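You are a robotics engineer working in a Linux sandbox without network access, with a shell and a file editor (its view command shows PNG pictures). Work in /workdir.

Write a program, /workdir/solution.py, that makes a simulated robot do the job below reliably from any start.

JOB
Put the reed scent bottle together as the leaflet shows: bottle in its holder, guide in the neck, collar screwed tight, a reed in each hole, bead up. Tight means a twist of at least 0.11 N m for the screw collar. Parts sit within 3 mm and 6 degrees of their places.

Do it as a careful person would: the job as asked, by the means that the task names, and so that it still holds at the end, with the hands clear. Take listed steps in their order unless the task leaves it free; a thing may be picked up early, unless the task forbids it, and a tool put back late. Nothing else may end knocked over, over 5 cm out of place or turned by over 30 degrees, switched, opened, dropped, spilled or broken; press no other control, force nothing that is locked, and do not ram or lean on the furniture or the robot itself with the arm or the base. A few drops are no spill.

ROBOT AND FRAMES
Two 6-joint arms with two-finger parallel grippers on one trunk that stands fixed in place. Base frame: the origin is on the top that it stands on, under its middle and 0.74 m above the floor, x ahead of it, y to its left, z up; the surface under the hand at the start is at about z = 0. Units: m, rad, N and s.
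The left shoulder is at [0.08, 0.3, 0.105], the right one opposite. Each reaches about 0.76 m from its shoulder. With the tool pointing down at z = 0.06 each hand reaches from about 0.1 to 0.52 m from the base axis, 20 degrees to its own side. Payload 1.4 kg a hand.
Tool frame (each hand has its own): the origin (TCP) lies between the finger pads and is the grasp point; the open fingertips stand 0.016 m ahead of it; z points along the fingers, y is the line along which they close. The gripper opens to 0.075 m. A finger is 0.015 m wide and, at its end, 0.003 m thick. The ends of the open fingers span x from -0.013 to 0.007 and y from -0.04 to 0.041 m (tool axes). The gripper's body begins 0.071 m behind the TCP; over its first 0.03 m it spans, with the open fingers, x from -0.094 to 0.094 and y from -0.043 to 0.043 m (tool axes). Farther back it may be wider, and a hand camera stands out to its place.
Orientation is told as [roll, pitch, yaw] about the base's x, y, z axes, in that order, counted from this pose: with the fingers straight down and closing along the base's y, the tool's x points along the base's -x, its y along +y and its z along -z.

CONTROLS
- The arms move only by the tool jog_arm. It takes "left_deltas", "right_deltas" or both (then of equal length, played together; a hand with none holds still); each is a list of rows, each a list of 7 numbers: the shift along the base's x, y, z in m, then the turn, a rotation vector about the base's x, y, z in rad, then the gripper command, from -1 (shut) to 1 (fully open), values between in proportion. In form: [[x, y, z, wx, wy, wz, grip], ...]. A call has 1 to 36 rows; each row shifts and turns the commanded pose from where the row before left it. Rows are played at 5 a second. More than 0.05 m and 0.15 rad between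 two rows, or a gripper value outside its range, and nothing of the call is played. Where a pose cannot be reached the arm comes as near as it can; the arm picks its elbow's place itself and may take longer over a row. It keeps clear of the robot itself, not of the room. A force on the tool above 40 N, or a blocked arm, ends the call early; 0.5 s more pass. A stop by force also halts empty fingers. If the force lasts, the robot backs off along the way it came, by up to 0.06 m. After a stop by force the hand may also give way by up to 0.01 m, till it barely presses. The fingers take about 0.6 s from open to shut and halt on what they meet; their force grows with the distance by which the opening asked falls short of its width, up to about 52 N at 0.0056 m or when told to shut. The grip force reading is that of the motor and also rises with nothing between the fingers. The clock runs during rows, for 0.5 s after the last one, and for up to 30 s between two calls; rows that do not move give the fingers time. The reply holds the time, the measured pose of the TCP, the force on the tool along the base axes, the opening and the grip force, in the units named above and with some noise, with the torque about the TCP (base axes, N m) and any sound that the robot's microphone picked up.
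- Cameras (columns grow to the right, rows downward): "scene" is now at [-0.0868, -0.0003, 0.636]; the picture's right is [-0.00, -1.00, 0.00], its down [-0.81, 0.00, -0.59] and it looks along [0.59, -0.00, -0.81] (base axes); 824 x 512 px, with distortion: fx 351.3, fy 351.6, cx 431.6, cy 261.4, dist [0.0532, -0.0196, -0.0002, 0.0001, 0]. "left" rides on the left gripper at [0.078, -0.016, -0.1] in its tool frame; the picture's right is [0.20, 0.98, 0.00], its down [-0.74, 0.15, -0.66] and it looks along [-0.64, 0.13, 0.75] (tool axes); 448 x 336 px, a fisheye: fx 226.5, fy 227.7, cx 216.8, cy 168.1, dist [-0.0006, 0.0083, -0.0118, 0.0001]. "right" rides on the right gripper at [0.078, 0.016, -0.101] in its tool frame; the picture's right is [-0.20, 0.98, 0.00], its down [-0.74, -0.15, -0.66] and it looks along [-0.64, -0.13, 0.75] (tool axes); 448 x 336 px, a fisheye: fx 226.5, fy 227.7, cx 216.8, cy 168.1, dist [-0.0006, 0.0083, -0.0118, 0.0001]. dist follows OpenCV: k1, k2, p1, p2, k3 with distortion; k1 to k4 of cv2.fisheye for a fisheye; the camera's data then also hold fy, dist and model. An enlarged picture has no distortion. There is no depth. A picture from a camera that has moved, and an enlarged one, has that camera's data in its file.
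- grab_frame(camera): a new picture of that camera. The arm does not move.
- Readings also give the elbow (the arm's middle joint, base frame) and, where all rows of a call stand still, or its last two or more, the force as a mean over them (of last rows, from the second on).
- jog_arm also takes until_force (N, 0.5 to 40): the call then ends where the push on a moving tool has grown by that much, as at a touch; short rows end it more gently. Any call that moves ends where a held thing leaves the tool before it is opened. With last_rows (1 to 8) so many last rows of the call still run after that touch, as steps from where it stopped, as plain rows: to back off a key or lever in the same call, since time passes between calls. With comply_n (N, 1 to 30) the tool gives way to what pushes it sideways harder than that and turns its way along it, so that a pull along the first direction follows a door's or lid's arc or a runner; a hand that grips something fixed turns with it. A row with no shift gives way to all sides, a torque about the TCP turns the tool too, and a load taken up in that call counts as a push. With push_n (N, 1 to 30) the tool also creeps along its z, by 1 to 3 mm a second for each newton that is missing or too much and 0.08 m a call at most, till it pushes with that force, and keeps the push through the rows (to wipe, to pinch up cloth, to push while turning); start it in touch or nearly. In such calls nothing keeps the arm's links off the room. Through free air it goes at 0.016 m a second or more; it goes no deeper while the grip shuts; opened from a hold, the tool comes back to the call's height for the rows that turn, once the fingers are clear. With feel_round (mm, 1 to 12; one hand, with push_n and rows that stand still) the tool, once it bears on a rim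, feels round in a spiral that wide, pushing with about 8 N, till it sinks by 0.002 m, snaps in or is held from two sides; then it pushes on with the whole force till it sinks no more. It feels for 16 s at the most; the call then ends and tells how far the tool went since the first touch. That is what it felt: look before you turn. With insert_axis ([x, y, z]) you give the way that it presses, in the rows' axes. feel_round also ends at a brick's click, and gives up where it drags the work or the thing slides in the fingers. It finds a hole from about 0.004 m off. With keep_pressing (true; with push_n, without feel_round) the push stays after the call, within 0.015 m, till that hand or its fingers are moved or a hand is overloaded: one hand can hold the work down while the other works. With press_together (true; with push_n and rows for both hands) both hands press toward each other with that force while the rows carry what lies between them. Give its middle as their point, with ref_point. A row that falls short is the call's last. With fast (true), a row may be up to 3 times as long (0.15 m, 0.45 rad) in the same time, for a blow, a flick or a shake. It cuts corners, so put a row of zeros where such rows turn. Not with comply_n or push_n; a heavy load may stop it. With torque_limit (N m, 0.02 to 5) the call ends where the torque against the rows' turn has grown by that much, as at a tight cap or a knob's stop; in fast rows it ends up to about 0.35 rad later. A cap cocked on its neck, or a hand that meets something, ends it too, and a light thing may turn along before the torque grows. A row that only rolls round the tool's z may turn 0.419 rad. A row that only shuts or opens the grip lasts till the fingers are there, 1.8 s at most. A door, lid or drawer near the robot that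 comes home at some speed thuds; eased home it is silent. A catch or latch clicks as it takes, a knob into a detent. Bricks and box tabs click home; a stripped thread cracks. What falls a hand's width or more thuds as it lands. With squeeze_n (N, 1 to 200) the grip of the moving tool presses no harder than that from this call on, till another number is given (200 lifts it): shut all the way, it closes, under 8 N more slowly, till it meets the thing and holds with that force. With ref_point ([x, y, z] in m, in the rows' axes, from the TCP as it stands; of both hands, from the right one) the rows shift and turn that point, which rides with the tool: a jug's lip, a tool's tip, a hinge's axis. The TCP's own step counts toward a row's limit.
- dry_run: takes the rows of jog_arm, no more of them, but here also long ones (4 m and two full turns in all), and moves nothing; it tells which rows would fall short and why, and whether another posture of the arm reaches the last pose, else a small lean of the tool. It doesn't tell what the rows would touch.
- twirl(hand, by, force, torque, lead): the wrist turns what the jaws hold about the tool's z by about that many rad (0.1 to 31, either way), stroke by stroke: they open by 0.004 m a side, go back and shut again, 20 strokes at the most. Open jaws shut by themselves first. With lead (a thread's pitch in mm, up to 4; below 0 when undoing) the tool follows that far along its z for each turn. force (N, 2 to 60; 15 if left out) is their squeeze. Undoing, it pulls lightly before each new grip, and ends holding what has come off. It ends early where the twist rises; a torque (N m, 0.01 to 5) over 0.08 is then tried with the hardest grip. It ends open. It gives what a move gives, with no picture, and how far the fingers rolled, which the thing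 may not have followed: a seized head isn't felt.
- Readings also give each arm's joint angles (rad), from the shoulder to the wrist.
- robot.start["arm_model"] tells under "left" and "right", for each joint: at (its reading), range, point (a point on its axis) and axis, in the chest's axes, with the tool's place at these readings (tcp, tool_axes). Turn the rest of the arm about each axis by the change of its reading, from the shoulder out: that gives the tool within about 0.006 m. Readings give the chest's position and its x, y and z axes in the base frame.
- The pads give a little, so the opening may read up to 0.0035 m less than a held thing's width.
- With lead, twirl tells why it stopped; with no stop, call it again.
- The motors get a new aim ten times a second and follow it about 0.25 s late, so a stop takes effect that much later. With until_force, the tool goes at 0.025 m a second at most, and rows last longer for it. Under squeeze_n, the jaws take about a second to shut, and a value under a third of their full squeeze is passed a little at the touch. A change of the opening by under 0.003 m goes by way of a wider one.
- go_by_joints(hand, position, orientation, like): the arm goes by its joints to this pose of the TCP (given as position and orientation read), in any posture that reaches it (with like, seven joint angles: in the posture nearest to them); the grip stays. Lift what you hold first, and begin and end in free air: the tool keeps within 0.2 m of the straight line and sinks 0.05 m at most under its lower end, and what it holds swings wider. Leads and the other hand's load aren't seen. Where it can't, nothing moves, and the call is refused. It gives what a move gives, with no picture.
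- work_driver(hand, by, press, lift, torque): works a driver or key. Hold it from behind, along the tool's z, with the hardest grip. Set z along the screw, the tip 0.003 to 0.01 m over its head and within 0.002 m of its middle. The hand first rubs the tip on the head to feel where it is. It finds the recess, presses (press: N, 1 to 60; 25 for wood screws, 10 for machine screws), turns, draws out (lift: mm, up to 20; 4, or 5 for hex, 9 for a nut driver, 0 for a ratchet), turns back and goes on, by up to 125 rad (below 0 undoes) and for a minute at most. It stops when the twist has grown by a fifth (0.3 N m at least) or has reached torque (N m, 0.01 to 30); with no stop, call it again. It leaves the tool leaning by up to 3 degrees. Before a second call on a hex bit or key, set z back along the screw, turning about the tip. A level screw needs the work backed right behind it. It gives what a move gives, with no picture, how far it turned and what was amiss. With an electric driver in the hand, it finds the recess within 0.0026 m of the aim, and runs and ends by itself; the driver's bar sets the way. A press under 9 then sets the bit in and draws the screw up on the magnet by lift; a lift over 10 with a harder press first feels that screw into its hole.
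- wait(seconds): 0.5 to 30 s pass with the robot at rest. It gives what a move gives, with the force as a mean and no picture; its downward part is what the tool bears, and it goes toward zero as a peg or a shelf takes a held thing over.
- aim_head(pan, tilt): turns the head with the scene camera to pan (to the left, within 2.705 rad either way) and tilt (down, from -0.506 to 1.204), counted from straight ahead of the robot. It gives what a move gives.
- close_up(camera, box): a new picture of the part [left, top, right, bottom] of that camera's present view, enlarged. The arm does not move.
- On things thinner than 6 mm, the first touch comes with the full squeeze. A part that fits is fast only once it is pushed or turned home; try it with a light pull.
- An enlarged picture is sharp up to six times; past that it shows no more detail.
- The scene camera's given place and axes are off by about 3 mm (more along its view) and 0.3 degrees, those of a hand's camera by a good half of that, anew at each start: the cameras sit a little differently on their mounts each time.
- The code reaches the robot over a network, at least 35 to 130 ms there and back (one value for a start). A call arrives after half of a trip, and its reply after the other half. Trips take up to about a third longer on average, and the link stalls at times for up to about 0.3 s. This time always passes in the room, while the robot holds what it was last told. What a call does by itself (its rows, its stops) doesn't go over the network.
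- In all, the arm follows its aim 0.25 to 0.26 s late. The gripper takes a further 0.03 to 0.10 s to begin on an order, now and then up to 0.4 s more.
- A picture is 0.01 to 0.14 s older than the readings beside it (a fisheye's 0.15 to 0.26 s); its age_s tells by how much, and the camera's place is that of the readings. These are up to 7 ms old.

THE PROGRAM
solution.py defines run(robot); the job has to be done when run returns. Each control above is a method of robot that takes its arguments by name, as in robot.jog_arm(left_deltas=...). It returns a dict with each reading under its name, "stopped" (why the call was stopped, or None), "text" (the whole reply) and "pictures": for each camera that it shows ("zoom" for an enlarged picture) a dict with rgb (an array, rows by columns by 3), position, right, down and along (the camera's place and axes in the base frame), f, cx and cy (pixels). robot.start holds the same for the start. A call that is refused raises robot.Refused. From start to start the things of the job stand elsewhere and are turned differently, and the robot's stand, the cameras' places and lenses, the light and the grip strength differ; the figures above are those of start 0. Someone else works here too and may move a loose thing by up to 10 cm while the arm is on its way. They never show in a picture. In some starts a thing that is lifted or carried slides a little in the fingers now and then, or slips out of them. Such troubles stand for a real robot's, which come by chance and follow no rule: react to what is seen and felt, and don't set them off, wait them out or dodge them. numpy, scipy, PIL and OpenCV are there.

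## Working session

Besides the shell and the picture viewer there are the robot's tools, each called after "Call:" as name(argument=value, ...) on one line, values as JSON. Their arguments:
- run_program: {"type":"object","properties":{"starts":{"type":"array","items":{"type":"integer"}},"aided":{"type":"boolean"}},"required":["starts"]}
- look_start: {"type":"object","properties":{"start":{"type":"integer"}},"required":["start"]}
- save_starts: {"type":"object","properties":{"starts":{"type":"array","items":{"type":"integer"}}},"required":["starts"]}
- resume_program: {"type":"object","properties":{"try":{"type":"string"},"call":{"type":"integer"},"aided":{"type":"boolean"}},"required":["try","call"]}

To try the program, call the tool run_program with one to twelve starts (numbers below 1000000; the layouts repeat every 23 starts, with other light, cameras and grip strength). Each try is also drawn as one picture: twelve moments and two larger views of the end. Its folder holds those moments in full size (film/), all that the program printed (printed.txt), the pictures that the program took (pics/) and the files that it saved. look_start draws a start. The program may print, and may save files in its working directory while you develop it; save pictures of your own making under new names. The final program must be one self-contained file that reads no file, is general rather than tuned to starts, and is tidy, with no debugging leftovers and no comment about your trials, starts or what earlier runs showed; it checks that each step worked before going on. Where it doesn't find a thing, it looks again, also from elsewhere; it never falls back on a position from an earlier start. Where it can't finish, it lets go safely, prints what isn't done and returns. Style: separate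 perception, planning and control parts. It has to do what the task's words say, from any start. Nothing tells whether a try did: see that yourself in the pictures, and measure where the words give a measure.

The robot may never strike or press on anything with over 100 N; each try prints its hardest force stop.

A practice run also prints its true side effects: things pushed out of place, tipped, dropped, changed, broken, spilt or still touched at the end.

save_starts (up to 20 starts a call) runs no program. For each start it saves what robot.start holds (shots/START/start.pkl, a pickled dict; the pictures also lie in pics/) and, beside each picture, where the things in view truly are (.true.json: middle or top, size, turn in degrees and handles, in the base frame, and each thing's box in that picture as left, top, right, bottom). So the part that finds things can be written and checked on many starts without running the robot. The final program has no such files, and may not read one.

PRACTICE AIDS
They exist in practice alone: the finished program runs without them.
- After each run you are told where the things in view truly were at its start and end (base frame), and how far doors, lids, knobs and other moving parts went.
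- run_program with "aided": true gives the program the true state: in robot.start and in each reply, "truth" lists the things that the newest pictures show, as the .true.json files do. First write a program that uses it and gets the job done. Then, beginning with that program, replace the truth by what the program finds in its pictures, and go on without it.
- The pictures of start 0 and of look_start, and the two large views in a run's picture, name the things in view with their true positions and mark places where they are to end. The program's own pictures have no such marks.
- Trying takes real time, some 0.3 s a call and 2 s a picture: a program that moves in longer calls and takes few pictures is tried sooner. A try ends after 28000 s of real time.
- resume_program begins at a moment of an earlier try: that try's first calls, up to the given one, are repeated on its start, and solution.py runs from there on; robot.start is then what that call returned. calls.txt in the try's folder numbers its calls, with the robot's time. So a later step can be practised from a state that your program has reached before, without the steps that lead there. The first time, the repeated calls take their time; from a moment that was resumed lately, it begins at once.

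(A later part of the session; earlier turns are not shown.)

View /tmp/m.png

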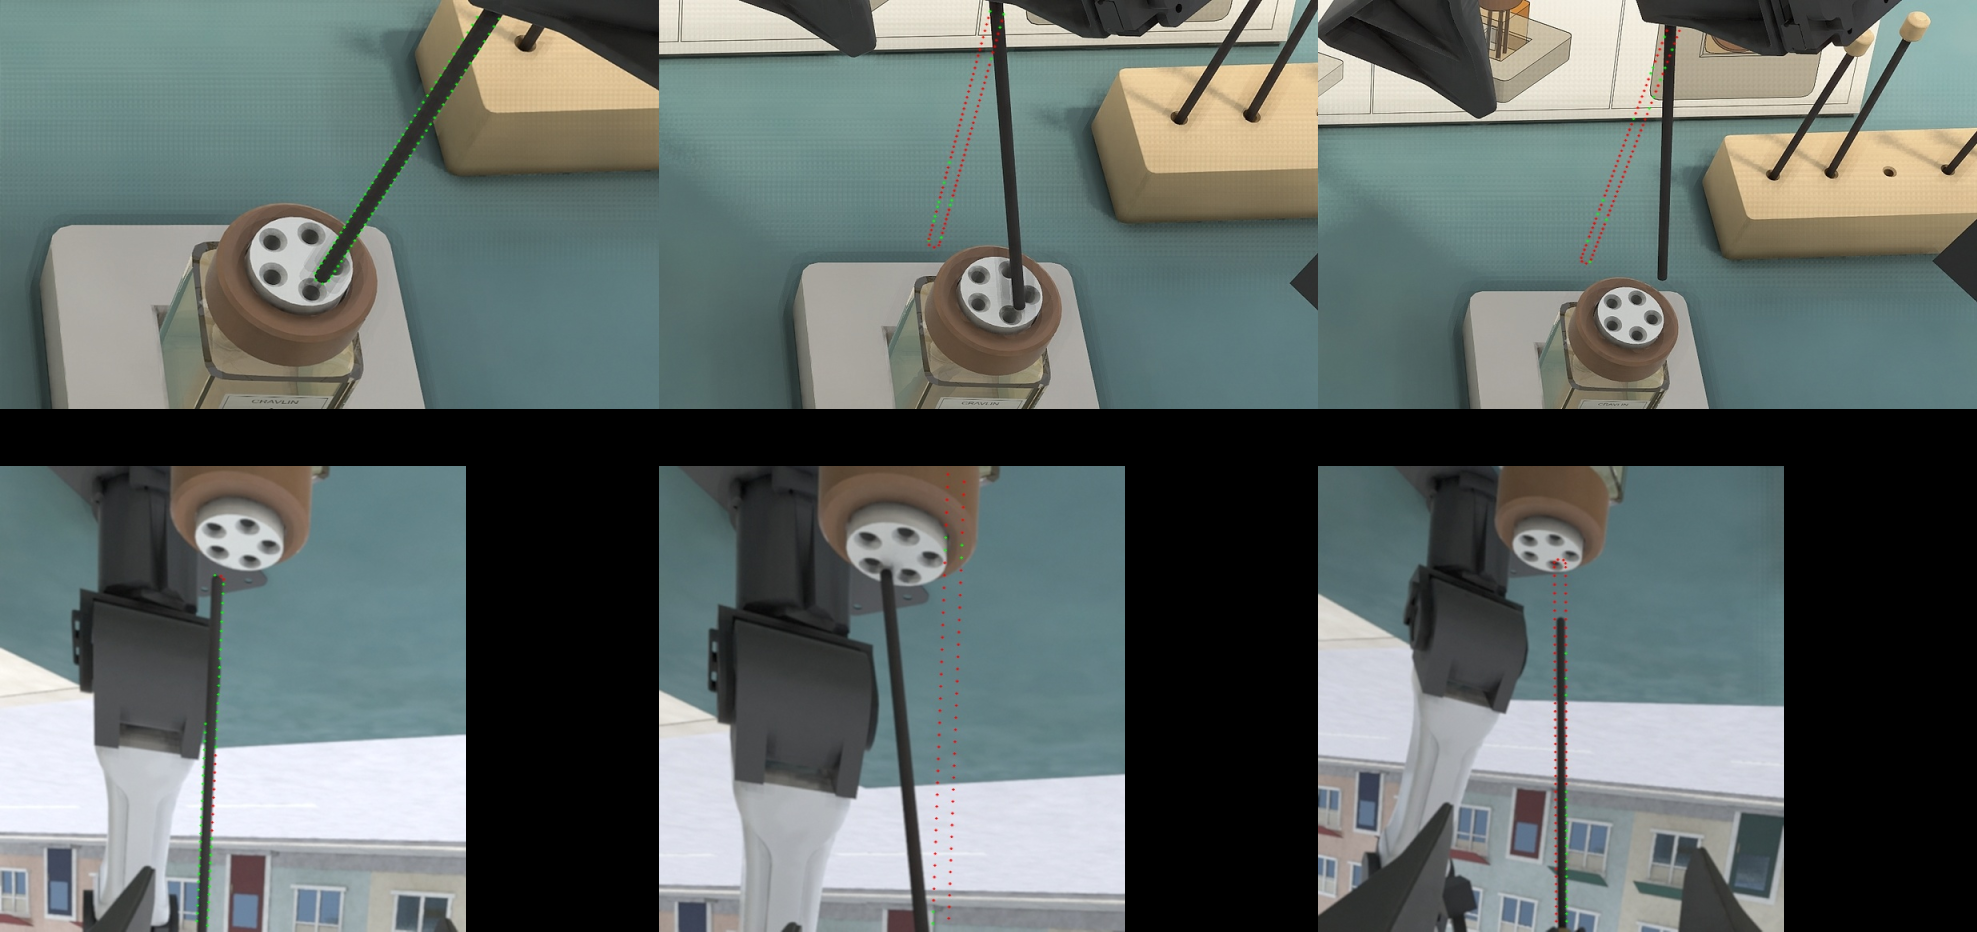

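```bash
cd /workdir; ls; ls src dev runs | head -150; wc -l src/*
```

```text
dev
pics
runs
shots
solution.py
src
start0
dev:
__pycache__
build.py
e_job_old.py
err.pkl
kin.py
lib.py
m1.py
m2.py
m3.py
mont.py
par.sh
shapefit.py
sol.py
src_021
t1.py
t10.py
t11.py
t12.py
t13.py
t14.py
t15.py
t16.py
t17.py
t18.py
t19.py
t2.py
t20.py
t21.py
t22.py
t23.py
t24.py
t25.py
t26.py
t27.py
t28.py
t29.py
t3.py
t30.py
t31.py
t32.py
t33.py
t34.py
t4.py
t5.py
t6.py
t7.py
t8.py
t9.py
trailer.py
vis0.py

runs:
003_start6
004_start0
005_start0
005_start23
006_start5
007_start5
008_start0
009_start0
009_start5
010_start0
011_start0
012_start0
012_start7
013_start23
014_start0
014_start1
014_start2
014_start3
015_start1
016_start1
017_start1
018_start1
019_start0
019_start1
019_start14
019_start19
019_start3
019_start6
019_start8
019_start9
020_start0
020_start6
021_start1
021_start10
021_start14
021_start16
021_start20
021_start22
021_start3
021_start4
021_start8
021_start9
022_start19
022_start4
023_start46
023_start48
023_start51
023_start52
023_start53
023_start57
023_start58
023_start59
023_start61
023_start63
023_start64
023_start67

src:
a_geometry.py
b_perception.py
b_watch.py
c_planning.py
c_plans.py
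d_control.py
e_job.py
   337 src/a_geometry.py
   593 src/b_perception.py
   223 src/b_watch.py
   309 src/c_planning.py
   316 src/c_plans.py
   214 src/d_control.py
   436 src/e_job.py
  2428 total
```

```bash
cd /workdir; cat src/e_job.py
```

```text
# =============================================================================
# The job
# =============================================================================

TRIES = 5
FIRM, TIGHT = 0.2, 0.3      # N m as read, with the wrist's friction in it
# Where to look from next: how far the parked arms swing aside, and the head's pan and tilt.
OTHER_LOOKS = ((PARKED[0], 0.6, 1.1), (PARKED[0], -0.6, 1.1), (2.0, 0.0, 1.0), (0.2, 0.9, 1.1), (0.2, -0.9, 1.1))


def is_tight(twists):
    """Whether the twists read so far show the collar to be tight: a high one, or a run of firm ones."""
    return max(twists, default=0) > TIGHT or sum(twist > FIRM for twist in twists) >= 6


class Job:
    """The steps of the leaflet, each checked, and tried again after a trouble."""

    def __init__(self, robot):
        self.troubles = Trouble, robot.Refused
        self.hands = left, right = Hand(robot, 'left'), Hand(robot, 'right')
        left.other, right.other = right, left
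        self.world = World()
        self.observer = Observer(robot, self.hands, self.world)
        self.planner = Planner(self.hands, self.world)
        self.calibrated = set()
        self.turn_left, self.tightened = THREAD_TURN, False
        self.lookout, self.lookout_flaws = None, 0.0    # the hand that stands watching the guide
        self.doubts = []

    # ---- Getting about ------------------------------------------------------

    def travel(self, hand, joints):
        """Goes to a posture; a watching arm that is in the way is parked first."""
        if joints is None:
            raise Trouble(f'the {hand.side} arm cannot reach that far')
        if self.lookout is hand.other and self.planner.space(hand, load=hand.load).gap_to_other_arm(joints) < 0.04:
            self.park(hand.other)
        try:
            way = self.planner.way(hand, joints)
        except Trouble:
            if self.lookout is not hand.other:
                raise
            self.park(hand.other)
            way = self.planner.way(hand, joints)
        hand.follow(way, 0.11 if hand.load else 0.16, rest=3)

    def park(self, hand, swing=PARKED[0]):
        if self.lookout is hand:
            self.lookout = None
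        if not hand.is_parked(swing):
            self.travel(hand, hand.parked(swing))
        hand.regain_aim()

    def calibrate(self, hand, shape=HOLDER):
        """Learns an arm's errors from two looks at the holder or the rack, unless that is done."""
        if (hand, shape) in self.calibrated:
            return
        hand.open_to(WIDEST)
        for joints in self.planner.two_looks(hand, self.world[shape]):
            self.travel(hand, joints)
            self.observer.look_at(hand, self.world[shape], FIXED if shape is HOLDER else STANDING, 0.03)
        self.calibrated.add((hand, shape))

    # ---- Finding things -----------------------------------------------------

    def look_around(self, is_seen):
        """Tries to see something in a wide view, if need be with the head aimed and the arms parked elsewhere."""
        if is_seen(self.observer.overview()):
            return True
        try:
            for swing, pan, tilt in OTHER_LOOKS:
                for hand in self.hands:
                    self.park(hand, swing)
                if is_seen(self.observer.overview(pan, tilt)):
                    return True
            return False
        finally:
            self.observer.overview()
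            for hand in self.hands:
                self.park(hand)

    def survey(self, *shapes):
        missing = list(shapes)

        def all_seen(wide):
            for shape in list(missing):
                if self.observer.find(shape, wide, missing):
                    missing.remove(shape)
            return not missing

        if not self.look_around(all_seen):
            raise Trouble(f'the {missing[0].name} is not to be seen')

    def survey_reeds(self):
        self.world.reeds = []
        self.look_around(lambda wide: self.observer.find_reeds())

    def follow_holder(self):
        if not self.observer.holder_is_near():
            self.survey(HOLDER)

    def first_survey(self):
        leaflet = find_leaflet(self.observer.overview())
        if leaflet is not None:
            self.world.note(leaflet)
        self.survey(HOLDER)
        self.observer.level_head()
        self.survey(RACK, BOTTLE, GUIDE, COLLAR)
        self.survey_reeds()

    # ---- Bottle, guide and collar ---------------------------------------------

    def take_hold(self, hand, thing):
        """Shuts the fingers on a thing that lies between them."""
        part = PART_OF[thing.shape]
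        hand.grip(part.squeeze)
        if abs(hand.opening + 0.001 - part.width) > 0.003:
            raise Trouble(f'the fingers did not close on the {part.shape.name} as they should')
        hand.load = between_pads(thing.moved(inv(hand.tool)))

    def pick(self, hand, part, tilt, yaw):
        clear = part.shape.height - part.tip_height

        def grasp():
            return held_frame(self.world[part.shape], yaw) @ part.grip(tilt)

        hand.open_to(part.opening)
        self.travel(hand, hand.model.joints_for(hand.model.raised(grasp(), max(0.045, clear + 0.015))))
        for lift in (min(clear + 0.004, 0.02), 0):
            self.world.note(self.observer.look_at(hand, self.world[part.shape], LOOSE, 0.02 if lift else 0.01))
            hand.glide(shifted(grasp(), lift * Z))
        hand.line_up(grasp(), np.zeros(3), [0.0012, 0.0012, 0.0007, 0.025, 0.025, 0.03])
        self.take_hold(hand, self.world[part.shape])
        del self.world.things[part.shape]
        hand.glide(shifted(hand.tool, 0.045 * Z))
        self.observer.measure_load(hand, hand.close_up(hand.held.hull, 0.008), afresh=True)

    def let_go(self, hand, thing):
        """Opens the fingers and rises from the held thing, which is left as given."""
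        part, hand.load = PART_OF[thing.shape], None
        if part is A_REED:
            self.world.reeds.append(thing)
        else:
            self.world.note(thing)
        hand.open_to(part.width + 0.016)
        hand.glide(hand.model.raised(hand.tool, part.shape.height - part.tip_height + 0.014))

    def set_down(self, hand, stop, yaw):
        """Leaves the held thing on the table."""
        tool = held_frame(stop, yaw) @ grip_of(hand.load)
        self.travel(hand, hand.model.joints_for(shifted(tool, 0.035 * Z)))
        hand.glide(shifted(tool, 0.008 * Z))
        hand.dip(hand.load.middle, stop.middle[2] - (0.0 if stop.shape is REED else 0.006))
        self.let_go(hand, hand.held)

    def put(self, hand, part, yaw):
        """Lowers the held part into its place and lets go."""
        holder = self.world[HOLDER]

        def tool_at(lift):
            place = apply(holder.pose, (part.seat + lift) * Z)
            held_yaw = hand.load.moved(tool_holding(hand.load, place, yaw)).yaw
            return tool_holding(hand.load, place, yaw + (wrap(holder.yaw - held_yaw, np.pi / 2) if part is THE_BOTTLE else 0))

        self.travel(hand, hand.model.joints_for(tool_at(part.clear + 0.018)))
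        holder = self.observer.look_at_holder(hand)
        hand.glide(tool_at(part.rim + 0.005))
        tolerance = [0.0006, 0.0006, 0.0016, 0.015, 0.015, 0.015 if part is THE_BOTTLE else 0.2]
        for _ in range(4):
            holder = self.observer.look_at_holder(hand)
            if not hand.line_up(tool_at(part.rim), hand.load.position, tolerance, hover=0.005):
                break
        hand.dip(hand.load.position, holder.position[2] + part.seat + part.rim - 0.005, tries=2)
        hand.glide(tool_at(-0.003), 0.025, touching=True)
        holder = self.observer.look_at_holder(hand)
        miss = apply(inv(holder.pose), hand.held.position) - part.seat * Z
        dbg('seen at', miss * 1000)
        if np.linalg.norm(miss) > 0.003:
            raise Trouble(f'the {part.shape.name} did not go home')
        self.let_go(hand, hand.held.moved(self.world[HOLDER].pose @ inv(holder.pose)))

    def fit_part(self, part):
        """Puts the bottle, the guide or the collar in its place."""
        for _ in range(5):
            miss = np.inf if self.world.is_on_table(part.shape) else self.observer.height_in_place(part.shape, part.seat)
            if miss < 0.0022:
                self.world.assembled.append(part.shape)
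                return
            if miss == np.inf:
                self.survey(part.shape)
            plan = self.planner.plan_transfer(part)
            dbg(part.shape.name, plan.hand.side, plan.tilt, plan.take_yaw, plan.put_yaw, plan.stop and plan.stop.middle * 1000)
            self.calibrate(plan.hand)
            self.pick(plan.hand, part, plan.tilt, plan.take_yaw)
            if plan.stop is None:
                self.put(plan.hand, part, plan.put_yaw)
            else:
                self.set_down(plan.hand, plan.stop, plan.put_yaw)
            self.park(plan.hand)
        raise Trouble(f'the {part.shape.name} does not sit in its place')

    # ---- Screwing the collar tight ----------------------------------------------

    def find_collar(self, hand):
        """The collar's place for the hand; its height also checks how far it is still to be turned."""
        place = self.observer.look_at_collar(hand)
        by_height = THREAD_TURN * (1 + (self.world[COLLAR].position[2] - THE_COLLAR.seat) / THREAD_DEPTH)
        dbg('turn left', self.turn_left, 'by height', by_height)
        self.turn_left = np.clip(self.turn_left, by_height - 1.6, by_height + 1.6)
        return place

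    def tighten(self):
        """Screws the collar down in long strokes, then in small steps till the twist says that it is tight."""
        hand, tilt, first, last = self.planner.plan_strokes()
        dbg('strokes', hand.side, tilt, first, last)
        grip, yaw = THE_COLLAR.grip(tilt), (first + last) / 2
        self.calibrate(hand)
        hand.open_to(THE_COLLAR.opening)
        self.travel(hand, hand.model.joints_for(hand.model.raised(upright(self.world[COLLAR].position, yaw) @ grip, 0.04)))
        place = self.find_collar(hand)
        hand.glide(upright(place, yaw) @ grip)
        twists = []
        while not is_tight(twists):
            start = min(first, max(last + self.turn_left + 0.8, (first + last) / 2))
            hand.swing(upright(place, yaw) @ grip, place, start - yaw)
            place, yaw = self.find_collar(hand), start
            hand.line_up(upright(place, yaw) @ grip, np.zeros(3), [0.001, 0.001, 0.0013, 0.025, 0.025, 0.03])
            hand.grip(THE_COLLAR.squeeze)
            while not is_tight(twists) and yaw - last > 0.03:
                if len(twists) > 50:
                    raise Trouble('the collar does not get tight')
                turn = min(max(self.turn_left - 0.15, 0.04), yaw - last)
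                sink = THREAD_PITCH * turn / (2 * np.pi) * Z
                hand.swing(upright(place, yaw) @ grip, place, -turn, -sink, touching=True)
                place, yaw = place - sink, yaw - turn
                twists.append(hand.torque[2])
                self.turn_left -= turn
                dbg('  turned %.2f left %.2f twist %.2f' % (turn, self.turn_left, twists[-1]))
            self.world.note(Thing(COLLAR, upright([*self.world[COLLAR].position[:2], place[2]])))
            hand.open_to(THE_COLLAR.opening)
        hand.glide(hand.model.raised(hand.tool, 0.04))
        self.park(hand)
        self.follow_holder()
        if self.observer.height_in_place(COLLAR, THE_COLLAR.seat - THREAD_DEPTH) > 0.0018:
            raise Trouble('the collar is stiff but not down')
        self.tightened = True

    # ---- Reeds --------------------------------------------------------------

    def prepare_reeds(self):
        """Measures the guide's holes and the reeds in the rack."""
        if self.observer.height_in_place(GUIDE, THE_GUIDE.seat) > 0.0022:
            raise Trouble('the guide does not show in the neck')
        self.survey(RACK)
        self.survey_reeds()

    def take_reed(self):
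        """Takes a reed by its bead and draws it out of the rack. Gives the hand that holds it."""
        hand, reed, tilt, yaw = self.planner.plan_reed(self.observer.head.lens.eye)
        if self.lookout is not hand.other:
            self.lookout = None
            self.park(hand.other)
        dbg('reed', hand.side, tilt, yaw, reed.position * 1000)
        self.calibrate(hand)
        self.calibrate(hand, RACK)
        hand.open_to(A_REED.opening)

        def grasp():
            return held_frame(reed, yaw) @ A_REED.grip(tilt)

        self.travel(hand, hand.model.joints_for(shifted(grasp(), 0.04 * Z)))
        self.observer.look_at_reed(hand, reed)
        hand.glide(shifted(grasp(), 0.018 * Z))
        hand.glide(grasp(), 0.04)
        hand.line_up(grasp(), np.zeros(3), [0.0015, 0.0015, 0.0012, 0.025, 0.025, 0.04])
        self.take_hold(hand, reed)
        self.world.reeds.remove(reed)
        taken_at = hand.tool
        for shift in self.planner.way_out(reed):
            hand.glide(shifted(taken_at, shift), 0.05, touching=True)
        return hand

    def bring_reed(self, hand):
        """Takes the held reed to beside the guide and the other hand to where it can watch. Gives the plan."""
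        watcher = hand.other
        tolerated = self.lookout_flaws + 1 if self.lookout is watcher else -np.inf
        plan = self.planner.plan_insertion(hand, self.observer.head.lens.eye, tolerated)
        dbg('  hole', plan.hole, 'yaw %.2f' % plan.yaw, 'flaws %.2f' % plan.flaws, (plan.stage - self.world.guide_top) * 1000)
        lookout = watcher.joints if plan.lookout is None else plan.lookout
        self.travel(hand, hand.model.joints_for(tool_holding(hand.load, plan.stage, plan.yaw)))
        if plan.lookout is not None or self.lookout is not watcher:
            watcher.open_to(WIDEST)
            self.travel(watcher, lookout)
            self.observer.begin_watch(watcher)
            self.lookout, self.lookout_flaws = watcher, plan.flaws
        return plan

    def enter_hole(self, hand, plan, earlier):
        """Brings the held reed's tip over its hole and a little way into it."""
        def tool_at(height):
            return tool_holding(hand.load, [*self.world.hole(plan.hole)[:2], height], plan.yaw)

        top = self.world.guide_top[2]
        hand.glide(tool_holding(hand.load, plan.stage, plan.yaw))
        hand.glide(tool_at(top + 0.011), 0.04)
        for _ in range(5):
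            self.observer.measure_reed(hand, earlier)
            if not hand.line_up(tool_at(top), hand.load.position, [0.0008, 0.0008, 0.002, 0.02, 0.02, 0.2], hover=0.008, tries=4):
                break
        hand.dip(hand.load.position, top - 0.009, tries=3)
        self.observer.measure_reed(hand, earlier)
        miss = apply(inv(hand.held.pose), self.world.hole(plan.hole))
        dbg('  in hole', miss * 1000, 'lean %.3f' % lean_of(hand.held.pose))
        if np.hypot(*miss[:2]) > 0.0022 or miss[2] < 0.004:
            raise Trouble('the reed missed its hole')

    def lower_reed(self, hand, plan):
        """Lowers a reed that has entered its hole as far as the other beads leave room for the fingers."""
        height = A_REED.seat + max(REED_LENGTH + 0.003 - (hand.fingertip - hand.held.position)[2], 0)
        tool = tool_holding(hand.load, [*self.world.hole(plan.hole)[:2], height], plan.yaw)
        self.world.placed[plan.hole], hand.load = self.world.reed_in(plan.hole), None
        hand.glide(tool, 0.04, touching=True)

    def settle_reed(self, hand, number, earlier):
        """Checks that a reed has gone down its hole, and taps it where its bead has caught on the others."""
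        for _ in range(3):
            reed, is_proud = self.observer.look_at_hole(hand.other, number, earlier)
            if reed is None:
                break
            self.world.placed[number] = reed
            if not is_proud:
                return
            dbg('Trouble: proud')
            hand.open_to(0.004)
            top, fingertip = apply(reed.pose, REED_LENGTH * Z), apply(inv(hand.tool), hand.fingertip)
            hand.glide(shifted(hand.tool, top + 0.03 * Z - hand.fingertip))
            hand.dip(fingertip, top[2] + 0.002)
            hand.glide(shifted(hand.tool, 0.04 * Z))
        if number not in self.world.placed:
            raise Trouble('the reed has fallen beside its hole')
        self.doubts.append('one reed was not seen to go all the way down')

    def place_reed(self):
        hand = next((hand for hand in self.hands if hand.load), None) or self.take_reed()
        plan = self.bring_reed(hand)
        earlier = self.observer.measure_reed(hand)
        try:
            self.enter_hole(hand, plan, earlier)
            self.lower_reed(hand, plan)
        except Trouble as trouble:
            if hand.load:
                raise
            print(f'Trouble: {trouble}.')
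        hand.open_to(A_REED.opening)
        hand.glide(shifted(hand.tool, 0.04 * Z))
        hand.regain_aim()
        self.settle_reed(hand, plan.hole, earlier)

    # ---- Troubles -----------------------------------------------------------

    def worker_first(self):
        return sorted(self.hands, key=lambda hand: hand is self.lookout)

    def withdraw(self, hand, keep_reed=True):
        """Takes a hand up from its work and parks it, having left on the table what it holds."""
        if hand.load is None and hand.command == -1:
            hand.open_to(hand.opening + 0.016)
        if not hand.is_parked():
            with suppress(Trouble):
                hand.glide(self.planner.plan_rise(hand), touching=True)
            hand.regain_aim()
        if hand.load and not (keep_reed and hand.load.shape is REED):
            self.set_down(hand, *self.planner.plan_rest(hand))
        self.park(hand)

    def recover(self):
        """Clears the view and finds again whatever may have been moved."""
        for hand in self.worker_first():
            self.withdraw(hand)
        self.follow_holder()
        self.survey(RACK, *(part.shape for part in PARTS if part.shape not in self.world.assembled
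                            and self.observer.height_in_place(part.shape, part.seat) == np.inf))
        self.survey_reeds()

    def persist(self, step, *arguments):
        for count in range(TRIES):
            self.planner.whim = 1.5 * max(count - 1, 0)
            try:
                if count:
                    self.recover()
                return step(*arguments)
            except self.troubles as trouble:
                print(f'Trouble: {trouble}.')
        raise Trouble(f'{TRIES} tries in a row went wrong')

    def assemble(self):
        for hand in self.hands:
            hand.rise_and_park()
        self.persist(self.first_survey)
        for part in PARTS:
            self.persist(self.fit_part, part)
        self.persist(self.tighten)
        self.persist(self.prepare_reeds)
        while len(self.world.placed) < REED_COUNT:
            self.persist(self.place_reed)

    def clear_hands(self):
        """Leaves on the table whatever is still held, and parks both arms."""
        for hand in self.worker_first() * 2:
            with suppress(*self.troubles):
                self.withdraw(hand, keep_reed=False)

    def report(self):
        undone = [f'the {part.shape.name} is not in place' for part in PARTS if part.shape not in self.world.assembled]
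        if not self.tightened:
            undone.append('the collar is not tight')
        if len(self.world.placed) < REED_COUNT:
            undone.append(f'{REED_COUNT - len(self.world.placed)} of the reeds are not in the guide')
        undone += [f'the {hand.side} hand still holds the {hand.load.shape.name}' for hand in self.hands if hand.load]
        print(f'Not done: {"; ".join(undone)}.' if undone else 'Done: the reed scent bottle is put together.')
        for doubt in self.doubts:
            print(f'Not sure: {doubt}.')


def run(robot):
    job = Job(robot)
    try:
        job.assemble()
    except job.troubles as trouble:
        print(f'Giving up: {trouble}.')
    finally:
        job.clear_hands()
        job.report()
```

```bash
cd /workdir; cat src/a_geometry.py src/d_control.py
```

```text
"""Puts a reed scent bottle together: bottle, guide, collar, then five reeds.

The arms' readings are a few millimetres and degrees off, so every part is
measured in pictures against a model of its shape, and each picture of a hand
camera also corrects the model of that arm.

Parts of this file: geometry and shapes, perception, planning, control, the job.
Lengths are in metres and angles in radians; poses are 4 x 4 matrices.
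"""
import heapq
import itertools
from contextlib import suppress
from dataclasses import dataclass, field

import cv2
import numpy as np
from scipy.spatial.distance import cdist
from scipy.spatial.transform import Rotation

# =============================================================================
# Geometry and shapes
# =============================================================================

X, Y, Z = np.eye(3)
DOWN = np.diag([-1.0, 1.0, -1.0])


class Trouble(Exception):
    """A step did not work out; the job may try it again."""


def rot(vector):
    return cv2.Rodrigues(np.asarray(vector, float).reshape(3))[0]


def rotvec(rotation):
    return Rotation.from_matrix(rotation).as_rotvec()


def pose(position=(0, 0, 0), rotation=np.eye(3)):
    matrix = np.eye(4)
    matrix[:3, :3], matrix[:3, 3] = rotation, position
    return matrix


def upright(position, yaw=0.0):
    return pose(position, rot(yaw * Z))


def inv(matrix):
    return pose(-matrix[:3, :3].T @ matrix[:3, 3], matrix[:3, :3].T)


def apply(matrix, points):
    return np.asarray(points) @ matrix[:3, :3].T + matrix[:3, 3]


def shifted(matrix, shift):
    return pose(shift) @ matrix


def twisted(matrix, twist, centre):
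    """The pose turned about a point by twist[3:] and shifted by twist[:3]."""
    turn = rot(twist[3:])
    return pose(centre + twist[:3] - turn @ centre, turn) @ matrix


def twist_between(start, end, centre):
    step = end @ inv(start)
    return np.r_[apply(step, centre) - centre, rotvec(step[:3, :3])]


def unit(vectors):
    return vectors / (np.linalg.norm(vectors, axis=-1, keepdims=True) + 1e-12)


def wrap(angle, period=2 * np.pi):
    return (angle + period / 2) % period - period / 2


def heading(angle):
    return np.array([np.cos(angle), np.sin(angle), 0.0])


def azimuth(vector):
    return np.arctan2(vector[1], vector[0])


def lean_of(matrix):
    return np.arccos(np.clip(matrix[2, 2], -1, 1))


def lies(matrix):
    return lean_of(matrix) > np.pi / 4


def spread(across, up, lean, yaw):
    """Covariance of a twist, from its standard deviations."""
    return np.diag(np.square([across, across, up, lean, lean, yaw]))


def turned_spread(covariance, rotation):
    both = np.kron(np.eye(2), rotation)
    return both @ covariance @ both.T


@dataclass(frozen=True)
class Prism:
    """A rounded rectangle swept along z; a cylinder where it has no straight sides."""
    radius: float
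    bottom: float
    top: float
    half_x: float = 0.0
    half_y: float = 0.0

    def distance(self, points):
        x = np.abs(points[..., 0]) - self.half_x
        y = np.abs(points[..., 1]) - self.half_y
        side = np.hypot(np.maximum(x, 0), np.maximum(y, 0)) - self.radius
        ends = np.maximum(self.bottom - points[..., 2], points[..., 2] - self.top)
        return np.hypot(np.maximum(side, 0), np.maximum(ends, 0)) + np.minimum(np.maximum(side, ends), 0)


# How the inside of an edge differs from its outside, as weights on a view's
# channels: brightness, warmth, yellowness and the faint tint of the glass.
BRIGHTER = (1.0, 0, 0, 0)
DARKER = (-1.0, 0, 0, 0)
WARMER = (0, 2.0, 0, 0)
COOLER = (0, -2.0, 0, 0)
WOODEN = (0, 1.0, 1.0, 0)
PALE = (0.5, 1.0, 0, 0)
TINTED = (0, 0, 0, 2.0)


@dataclass(frozen=True)
class Ring:
    """A level edge; side tells which part of it shows: 'all', 'near' or 'far'."""
    radius: float
    z: float
    contrast: tuple
    side: str = 'all'
    half_x: float = 0.0
    half_y: float = 0.0
    centre: tuple = (0.0, 0.0)
    sunken: bool = False


@dataclass(frozen=True, eq=False)
class Shape:
    """A thing's body, the contrast of each prism's outline and its other edges."""
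    name: str
    prisms: tuple
    outlines: tuple
    rings: tuple = ()
    period: float = 0.0         # turn after which it looks the same; 0 for a round thing
    colour: tuple = (0, 0, 0)   # brightness, warmth and yellowness over the table's

    @property
    def height(self):
        return max(prism.top for prism in self.prisms)

    @property
    def reach(self):
        return max(np.hypot(p.half_x, p.half_y) + p.radius for p in self.prisms)

    def distance(self, points):
        return np.min([prism.distance(points) for prism in self.prisms], axis=0)


@dataclass(eq=False)
class Thing:
    shape: Shape
    pose: np.ndarray = field(repr=False)

    @property
    def position(self):
        return self.pose[:3, 3]

    @property
    def axis(self):
        return self.pose[:3, 2]

    @property
    def middle(self):
        return apply(self.pose, self.shape.height / 2 * Z)

    @property
    def yaw(self):
        return azimuth(self.pose[:3, 0])

    @property
    def hull(self):
        return apply(self.pose, hull_points(self.shape))

    def distance(self, points):
        return self.shape.distance(apply(inv(self.pose), points))

    def moved(self, step):
        return Thing(self.shape, step @ self.pose)

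    def turned(self, angle):
        """The thing turned about the upright line through its middle."""
        return Thing(self.shape, twisted(self.pose, np.r_[0, 0, 0, angle * Z], self.middle))


def on_table(shape, place, on_side=False):
    """A thing that stands or lies on the table with its middle over a place."""
    if not on_side:
        return Thing(shape, upright(place))
    half_width = max(prism.half_y + prism.radius for prism in shape.prisms)
    return Thing(shape, pose(place + half_width * Z + shape.height / 2 * Y, rot(np.pi / 2 * X)))


def hull_points(shape):
    """Points round a shape's surface."""
    ways = np.array([heading(angle) for angle in np.arange(8) * np.pi / 4])
    return np.vstack([np.sign(ways.round(6)) * [p.half_x, p.half_y, 0] + p.radius * ways + z * Z for p in shape.prisms
                      for z in np.linspace(p.bottom, p.top, 2 + int((p.top - p.bottom) / 0.03))])


REED_COUNT = 5
REED_PITCH = 0.034          # between the holes of the rack
REED_LENGTH = 0.161
BEAD_MIDDLE = 0.1533        # above the reed's tip
RACK_FLOOR = 0.008
SOCKET_FLOOR = 0.012
BOTTLE_FLOOR = 0.006
GUIDE_FLANGE = (0.0095, 0.012)
HOLES = np.array([0.01045 * heading(k * 2 * np.pi / REED_COUNT) + 0.022 * Z for k in range(REED_COUNT)])
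LEAFLET_LEAN = 0.52

HOLDER = Shape(
    'holder', (Prism(0.008, 0.0026, 0.032, 0.052, 0.052),), (PALE,),
    (Ring(0.008, 0.032, BRIGHTER, 'near', 0.052, 0.052),
     Ring(0.003, 0.0302, DARKER, 'all', 0.0226, 0.0226, sunken=True)),
    np.pi / 2, (0.56, 0.31, 0.05))
BOTTLE = Shape(
    'bottle', (Prism(0.005, 0.0006, 0.0678, 0.020, 0.020), Prism(0.004, 0.0678, 0.071, 0.0175, 0.0175),
               Prism(0.0187, 0.071, 0.085), Prism(0.0177, 0.085, 0.088)), (TINTED, None, TINTED, TINTED),
    (), np.pi / 2, (0.08, 0.29, 0.24))
GUIDE = Shape(
    'guide', (Prism(0.0126, 0, 0.002), Prism(0.0146, 0.002, GUIDE_FLANGE[0]), Prism(0.0185, *GUIDE_FLANGE),
              Prism(0.0155, GUIDE_FLANGE[1], 0.022)), (None, None, PALE, None),
    (Ring(0.0155, 0.022, BRIGHTER),)
    + tuple(Ring(0.00427, 0.022, DARKER, centre=tuple(hole[:2])) for hole in HOLES)
    + tuple(Ring(0.0026, 0.0204, DARKER, 'far', centre=tuple(hole[:2]), sunken=True) for hole in HOLES),
    2 * np.pi / REED_COUNT, (0.55, 0.28, 0.02))
COLLAR = Shape(
    'collar', (Prism(0.02445, 0.001, 0.0174), Prism(0.0229, 0.0174, 0.019)), (WARMER, WARMER),
    (Ring(0.02445, 0.0174, BRIGHTER, 'near'), Ring(0.0162, 0.019, DARKER, 'far'), Ring(0.0162, 0.019, COOLER, 'near')),
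    0.0, (-0.25, 0.52, 0.22))
RACK = Shape(
    'rack', (Prism(0.005, 0, 0.044, 0.085, 0.025),), (WOODEN,),
    (Ring(0.005, 0.044, BRIGHTER, 'near', 0.085, 0.025),), np.pi, (0.25, 0.44, 0.30))
REED = Shape(
    'reed', (Prism(0.0022, 0, 0.1456), Prism(0.003, 0.1456, 0.1485), Prism(0.0054, 0.1485, 0.158),
             Prism(0.003, 0.158, REED_LENGTH)), (DARKER, None, WOODEN, WOODEN), (), 0.0, (0.3, 0.44, 0.30))
LEAFLET = Shape('leaflet', (Prism(0.002, 0, 0.303, 0.0, 0.208),), (WARMER,), (), 2 * np.pi, (0.5, 0.31, 0.07))


@dataclass(frozen=True, eq=False)
class Part:
    """How a part is held, and how it goes into its place."""
    shape: Shape
    width: float        # between the fingers
    slimmest: float     # the opening under which it is not held any more
    opening: float      # of the fingers as they come down round it
    tip_height: float   # of the fingertips over its foot
    reach: float        # from the TCP on to its axis
    squeeze: float
    seat: float         # height of its foot once it is set in place
    rim: float          # how far over its seat the close fit begins
    clear: float        # how far over its seat it is clear of what is there

    def grip(self, tilt):
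        """The tool's pose in the frame of the part."""
        height = self.tip_height + (0.016 - self.reach) * np.cos(tilt) + 0.006 * abs(np.sin(tilt))
        return pose(height * Z, rot(-tilt * Y) @ DOWN) @ pose(-self.reach * Z)


NECK_TOP = SOCKET_FLOOR + BOTTLE.height
THREAD_PITCH = 0.003
THREAD_TURN = 4 * np.pi     # from the collar's seat till it is tight
THREAD_DEPTH = THREAD_PITCH * THREAD_TURN / (2 * np.pi)
THE_BOTTLE = Part(BOTTLE, 0.050, 0.045, 0.075, 0.040, 0.004, 45, SOCKET_FLOOR, 0.018, 0.020)
THE_GUIDE = Part(GUIDE, 0.031, 0.026, 0.052, 0.014, 0.0115, 20, NECK_TOP - GUIDE_FLANGE[0], 0.008, 0.0095)
THE_COLLAR = Part(COLLAR, 0.049, 0.044, 0.068, 0.005, 0.0115, 25, NECK_TOP - 0.0055, 0.007, 0.018)
A_REED = Part(REED, 0.011, 0.002, 0.028, 0.1455, 0.008, 8, SOCKET_FLOOR + BOTTLE_FLOOR, 0.0955, 0.0955)
PARTS = (THE_BOTTLE, THE_GUIDE, THE_COLLAR)
PART_OF = {part.shape: part for part in (*PARTS, A_REED)}


class World:
    """What is known of the things."""

    def __init__(self):
        self.things = {}        # by shape, where each was last seen
        self.assembled = []     # the shapes that are in place
        self.reeds = []         # those still to be fetched
        self.placed = {}        # the reeds in the guide, by the number of their hole

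    def __getitem__(self, shape):
        return self.things[shape]

    def others(self, *left_out):
        things = [*self.things.values(), *self.reeds, *self.placed.values()]
        return [thing for thing in things if thing not in left_out and thing.shape not in left_out]

    def note(self, seen):
        """Takes in where a thing is seen; what is in the holder or the guide goes along with it."""
        shape, before = seen.shape, self.things.get(seen.shape)
        if before is not None and (shape is HOLDER or shape is GUIDE and GUIDE in self.assembled):
            seen = Thing(shape, upright([*seen.position[:2], before.position[2]],
                                        before.yaw + wrap(seen.yaw - before.yaw, shape.period)))
            step = seen.pose @ inv(before.pose)
            self.things.update({inner: self[inner].moved(step) for inner in self.assembled if shape is HOLDER})
            self.placed = {hole: reed.moved(step) for hole, reed in self.placed.items()}
        self.things[shape] = seen

    @property
    def guide_top(self):
        return apply(self[GUIDE].pose, GUIDE.height * Z)

    def hole(self, number):
        return apply(self[GUIDE].pose, HOLES[number])

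    def reed_in(self, number):
        return Thing(REED, upright([*self.hole(number)[:2], A_REED.seat]))

    def is_racked(self, reed):
        return self[RACK].distance(apply(reed.pose, 0.015 * Z)) < 0

    def is_on_table(self, shape):
        """Whether a part was last seen away from the holder."""
        return shape in self.things and np.hypot(*(self[shape].middle - self[HOLDER].middle)[:2]) > 0.04




# =============================================================================
# Control
# =============================================================================

class Hand:
    """One arm with its gripper and its camera.

    Friction holds each joint anywhere within a band round its aim. A moving joint is therefore aimed
    past its goal by half that band, and afterwards at the band's middle, where it stays put while
    other joints move. Every move scatters the joints that take part, so fine moves use few of them.
    """
    FRICTION = np.array([0.006, 0.017, 0.016, 0.022, 0.021, 0.012])
    SCATTER = 0.002
    SHOULDER = np.eye(6)[1]
    ROWS = 36

    def __init__(self, robot, side):
        self.robot, self.side = robot, side
        self.model = ArmModel(1 if side == 'left' else -1)
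        self.camera = Camera(robot, side)
        self._read(robot.start)
        self.aim, self.aim_is_known = self.joints, False
        self.bias, self.friction = np.zeros(6), self.FRICTION.copy()
        self.stuck = np.zeros(6)    # how many times in a row each joint has not followed
        self.command = 1.0
        self.load = None            # the held thing, in the tool's frame
        self.other = None           # the other hand

        self.model.mount = self.camera.lens.pose = inv(self.model.read_tool(self.joints)) @ self.camera.lens.pose
        self.model.learn_mount(self.camera.lens, self.opening)

    def _read(self, reply):
        turn = Rotation.from_euler('xyz', reply[f'{self.side}_orientation']).as_matrix() @ DOWN
        self.joints = self.model.read_joints(pose(reply[f'{self.side}_position'], turn))
        self.opening, self.torque = reply[f'{self.side}_grip_width'], reply[f'{self.side}_wrist_torque']
        return reply

    @property
    def tool(self):
        return self.model.tool(self.joints)

    @property
    def held(self):
        return self.load.moved(self.tool)

    @property
    def fingertip(self):
        """The lowest point of the fingers, midway between them."""
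        balls = np.array(self.parts()[-4::2])
        lowest = balls[:, (balls[..., 2] - balls[..., 3]).mean(0).argmin()].mean(0)
        return lowest[:3] - lowest[3] * Z

    def parts(self):
        return self.model.parts(self.joints, self.opening)

    def parked(self, swing=PARKED[0]):
        return np.r_[swing * self.model.sign, PARKED[1:]]

    def is_parked(self, swing=PARKED[0]):
        return np.abs(self.joints - self.parked(swing)).max() < 0.1

    def close_up(self, points, margin):
        self.camera.lens.pose = self.model.camera(self.joints)
        self.camera.correction = self.camera.lens.pose @ inv(self.model.read_tool(self.joints) @ self.model.mount)
        return self.camera.close_up(points, margin).hide(self.parts()[-4:])

    def _jog(self, rows, **options):
        for first in range(0, len(rows), self.ROWS):
            chunk = [[*map(float, row), float(self.command)] for row in rows[first:first + self.ROWS]]
            reply = self._read(self.robot.jog_arm(**{f'{self.side}_deltas': chunk}, **options))
            why = reply['stopped'] or ''
            if why:
                self.lose_aim()
            if self.load and ('left the tool' in why or self.opening < PART_OF[self.load.shape].slimmest):
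                lost, self.load = self.load, None
                raise Trouble(f'the {lost.shape.name} has slipped out of the fingers')
            if why:
                raise Trouble(f'the {self.side} arm {why}')

    def lose_aim(self):
        """Notes that the robot has set the arm's aim by itself."""
        self.aim, self.aim_is_known = self.joints + self.bias, False

    def regain_aim(self):
        """In free air, sets the arm's aim to where it stands."""
        if self.aim_is_known:
            return
        tool, sign, aim = self.model.read_tool(self.joints), self.model.sign, self.joints
        like = [-sign * aim[0], aim[1], 0, aim[2], aim[3], sign * aim[4] + np.pi / 2, sign * aim[5]]
        try:
            self._read(self.robot.go_by_joints(
                hand=self.side, position=tool[:3, 3].tolist(), like=[float(angle) for angle in like],
                orientation=Rotation.from_matrix(tool[:3, :3] @ DOWN).as_euler('xyz').tolist()))
        except self.robot.Refused:
            return
        self.aim, self.aim_is_known = aim, True

    def _aim_at(self, aims):
        aims = np.clip(aims, LOW + 0.003, HIGH - 0.003)
        tools, rows = self.model.read_tool(np.vstack([self.aim, aims])), []
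        for start, end in zip(tools, tools[1:]):
            twist = twist_between(start, end, start[:3, 3])
            count = 1 + int(max(np.linalg.norm(twist[:3]) / 0.048, np.linalg.norm(twist[3:]) / 0.145))
            rows += [twist / count] * count
        self.aim = aims[-1]
        self._jog(rows)

    def _drive(self, postures, touching=False, rest=2):
        """Plays one row for each posture. Moves in free air also teach the joints' bias and friction."""
        aims, at, before, bearing = [], self.joints, self.joints, np.zeros(6)
        for posture in postures:
            moves = np.abs(posture - at) > 0.001
            bearing, at = np.where(moves, np.sign(posture - at), bearing), np.where(moves, posture, at)
            aims.append(np.where(bearing, at + self.bias + bearing * (self.friction + 0.002 * self.stuck), self.aim))
        self._aim_at(aims + aims[-1:] * rest + [np.where(bearing, at + self.bias, self.aim)])
        if not touching and self.aim_is_known:
            stuck = (self.joints - before) * bearing < 0.25 * np.minimum(np.abs(at - before), 0.01)
            miss = np.clip(at - self.joints + 0.002 * bearing * self.stuck, -0.02, 0.02) * np.abs(bearing)
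            scatter = np.clip(miss, -0.005, 0.005)
            self.stuck = np.where(bearing, stuck * np.minimum(self.stuck + 1, 2), self.stuck)
            self.bias = np.clip(self.bias + 0.2 * scatter + 0.6 * (miss - scatter), -0.05, 0.05)
            self.friction = np.clip(self.friction + 0.15 * scatter * bearing, 0.4 * self.FRICTION, 1.8 * self.FRICTION)

    def follow(self, way, speed=0.16, touching=False, rest=2):
        """Moves through a list of postures, starting and ending gently."""
        way = np.array([self.joints, *way])
        places = self.model.read_tool(way)[:, :3, 3]
        lengths = np.maximum(np.linalg.norm(np.diff(places, axis=0), axis=1), 0.3 * np.abs(np.diff(way, axis=0)).max(1))
        along = np.r_[0, np.cumsum(lengths + 1e-9)]
        time = np.linspace(0, 1, 3 + int(6 * along[-1] / speed))[1:]
        share = time - 0.7 * np.sin(2 * np.pi * time) / (2 * np.pi) * np.abs(2 * time - 1)
        self._drive(np.array([np.interp(share * along[-1], along, angles) for angles in way.T]).T, touching, rest)

    def line(self, tool):
        """The postures that take the tool straight to a pose."""
        start = self.tool
        twist = twist_between(start, tool, start[:3, 3])
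        count = 1 + int(max(np.linalg.norm(twist[:3]) / 0.012, np.linalg.norm(twist[3:]) / 0.08))
        way = [self.model.joints_for(twisted(start, twist * k / count, start[:3, 3])) for k in range(1, count + 1)]
        if any(posture is None for posture in way):
            raise Trouble(f'the {self.side} arm cannot reach that far')
        return way

    def glide(self, tool, speed=0.06, touching=False):
        self.follow(self.line(tool), speed, touching)

    def swing(self, tool, centre, turn, shift=np.zeros(3), touching=False):
        """Turns the tool from a pose about an upright axis, as a screw turns."""
        count = 1 + int(abs(turn) / 0.1)
        way = [self.model.joints_for(twisted(tool, np.r_[shift, turn * Z] * k / count, centre)) for k in range(1, count + 1)]
        if any(posture is None for posture in way):
            raise Trouble(f'the {self.side} arm cannot turn that far')
        self.follow(way, 0.2 if touching else 0.25, touching)

    def dipped(self, joints, point, height):
        """The posture at which the shoulder alone has brought a point of the tool's frame to a height."""
        for _ in range(3):
            place = apply(self.model.tool(joints), point)
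            lever = (place - self.model.base) @ heading(joints[0]) - JOINT_PLACES[1, 0]
            joints = joints + (place[2] - height) / lever * self.SHOULDER
        return joints

    def dip(self, point, height, tries=1):
        """Lowers a point of the tool's frame to a height by the shoulder alone, aiming lower where it stays short."""
        aim = height
        for _ in range(tries):
            self.follow([self.dipped(self.joints, point, aim)], 0.025, touching=True)
            shortfall = apply(self.tool, point)[2] - height
            if shortfall < 0.002:
                break
            aim -= shortfall

    def line_up(self, tool, point, tolerance, hover=0.0, tries=8):
        """Nudges the arm till the tool has a pose, or hovers so that a dip will give it that pose.

        The tolerance is a twist about a point of the tool's frame. Tells whether any nudge was needed.
        """
        height = apply(tool, point)[2]

        def miss_at(joints):
            there = self.model.tool(self.dipped(joints, point, height) if hover else joints)
            miss = twist_between(there, tool, apply(there, point))
            miss[2] = height + hover - apply(self.model.tool(joints), point)[2]
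            return miss / tolerance

        def cost(step):
            return np.square(miss - slopes @ step).sum() + np.square(self.SCATTER * slopes[:, step != 0]).sum()

        for count in range(tries):
            miss = miss_at(self.joints)
            if np.abs(miss).max() < (1 + 0.1 * (count - 1) if count else 1.3):
                return count > 0
            slopes = np.array([miss - miss_at(self.joints + step) for step in 1e-4 * np.eye(6)]).T / 1e-4
            steps = [chosen * np.linalg.lstsq(slopes * chosen, miss, rcond=None)[0]
                     for chosen in map(np.array, itertools.product((1, 0), repeat=6)) if chosen.any()]
            self._drive(np.linspace(self.joints, self.joints + min(steps, key=cost), 3)[1:], rest=1)
        return True

    def rise_and_park(self):
        """Goes straight up, back and aside, which needs no knowledge of the table."""
        tool, axis = self.tool, np.cross(heading(self.joints[0]), Z)
        way = [self.model.read_joints(twisted(tool, np.r_[0.04 * k * Z, 0.24 * k * axis], tool[:3, 3])) for k in range(1, 5)]
        self.follow([joints for joints in way if leeway(joints) > 0] + [np.r_[self.joints[0], PARKED[1:]], self.parked()])
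        self.regain_aim()

    def open_to(self, opening):
        self.command = np.clip(2 * opening / WIDEST - 1, -1, 1)
        self._jog([np.zeros(6)])

    def grip(self, force):
        self.command = -1.0
        self._jog([np.zeros(6)] * 2, squeeze_n=force)
```

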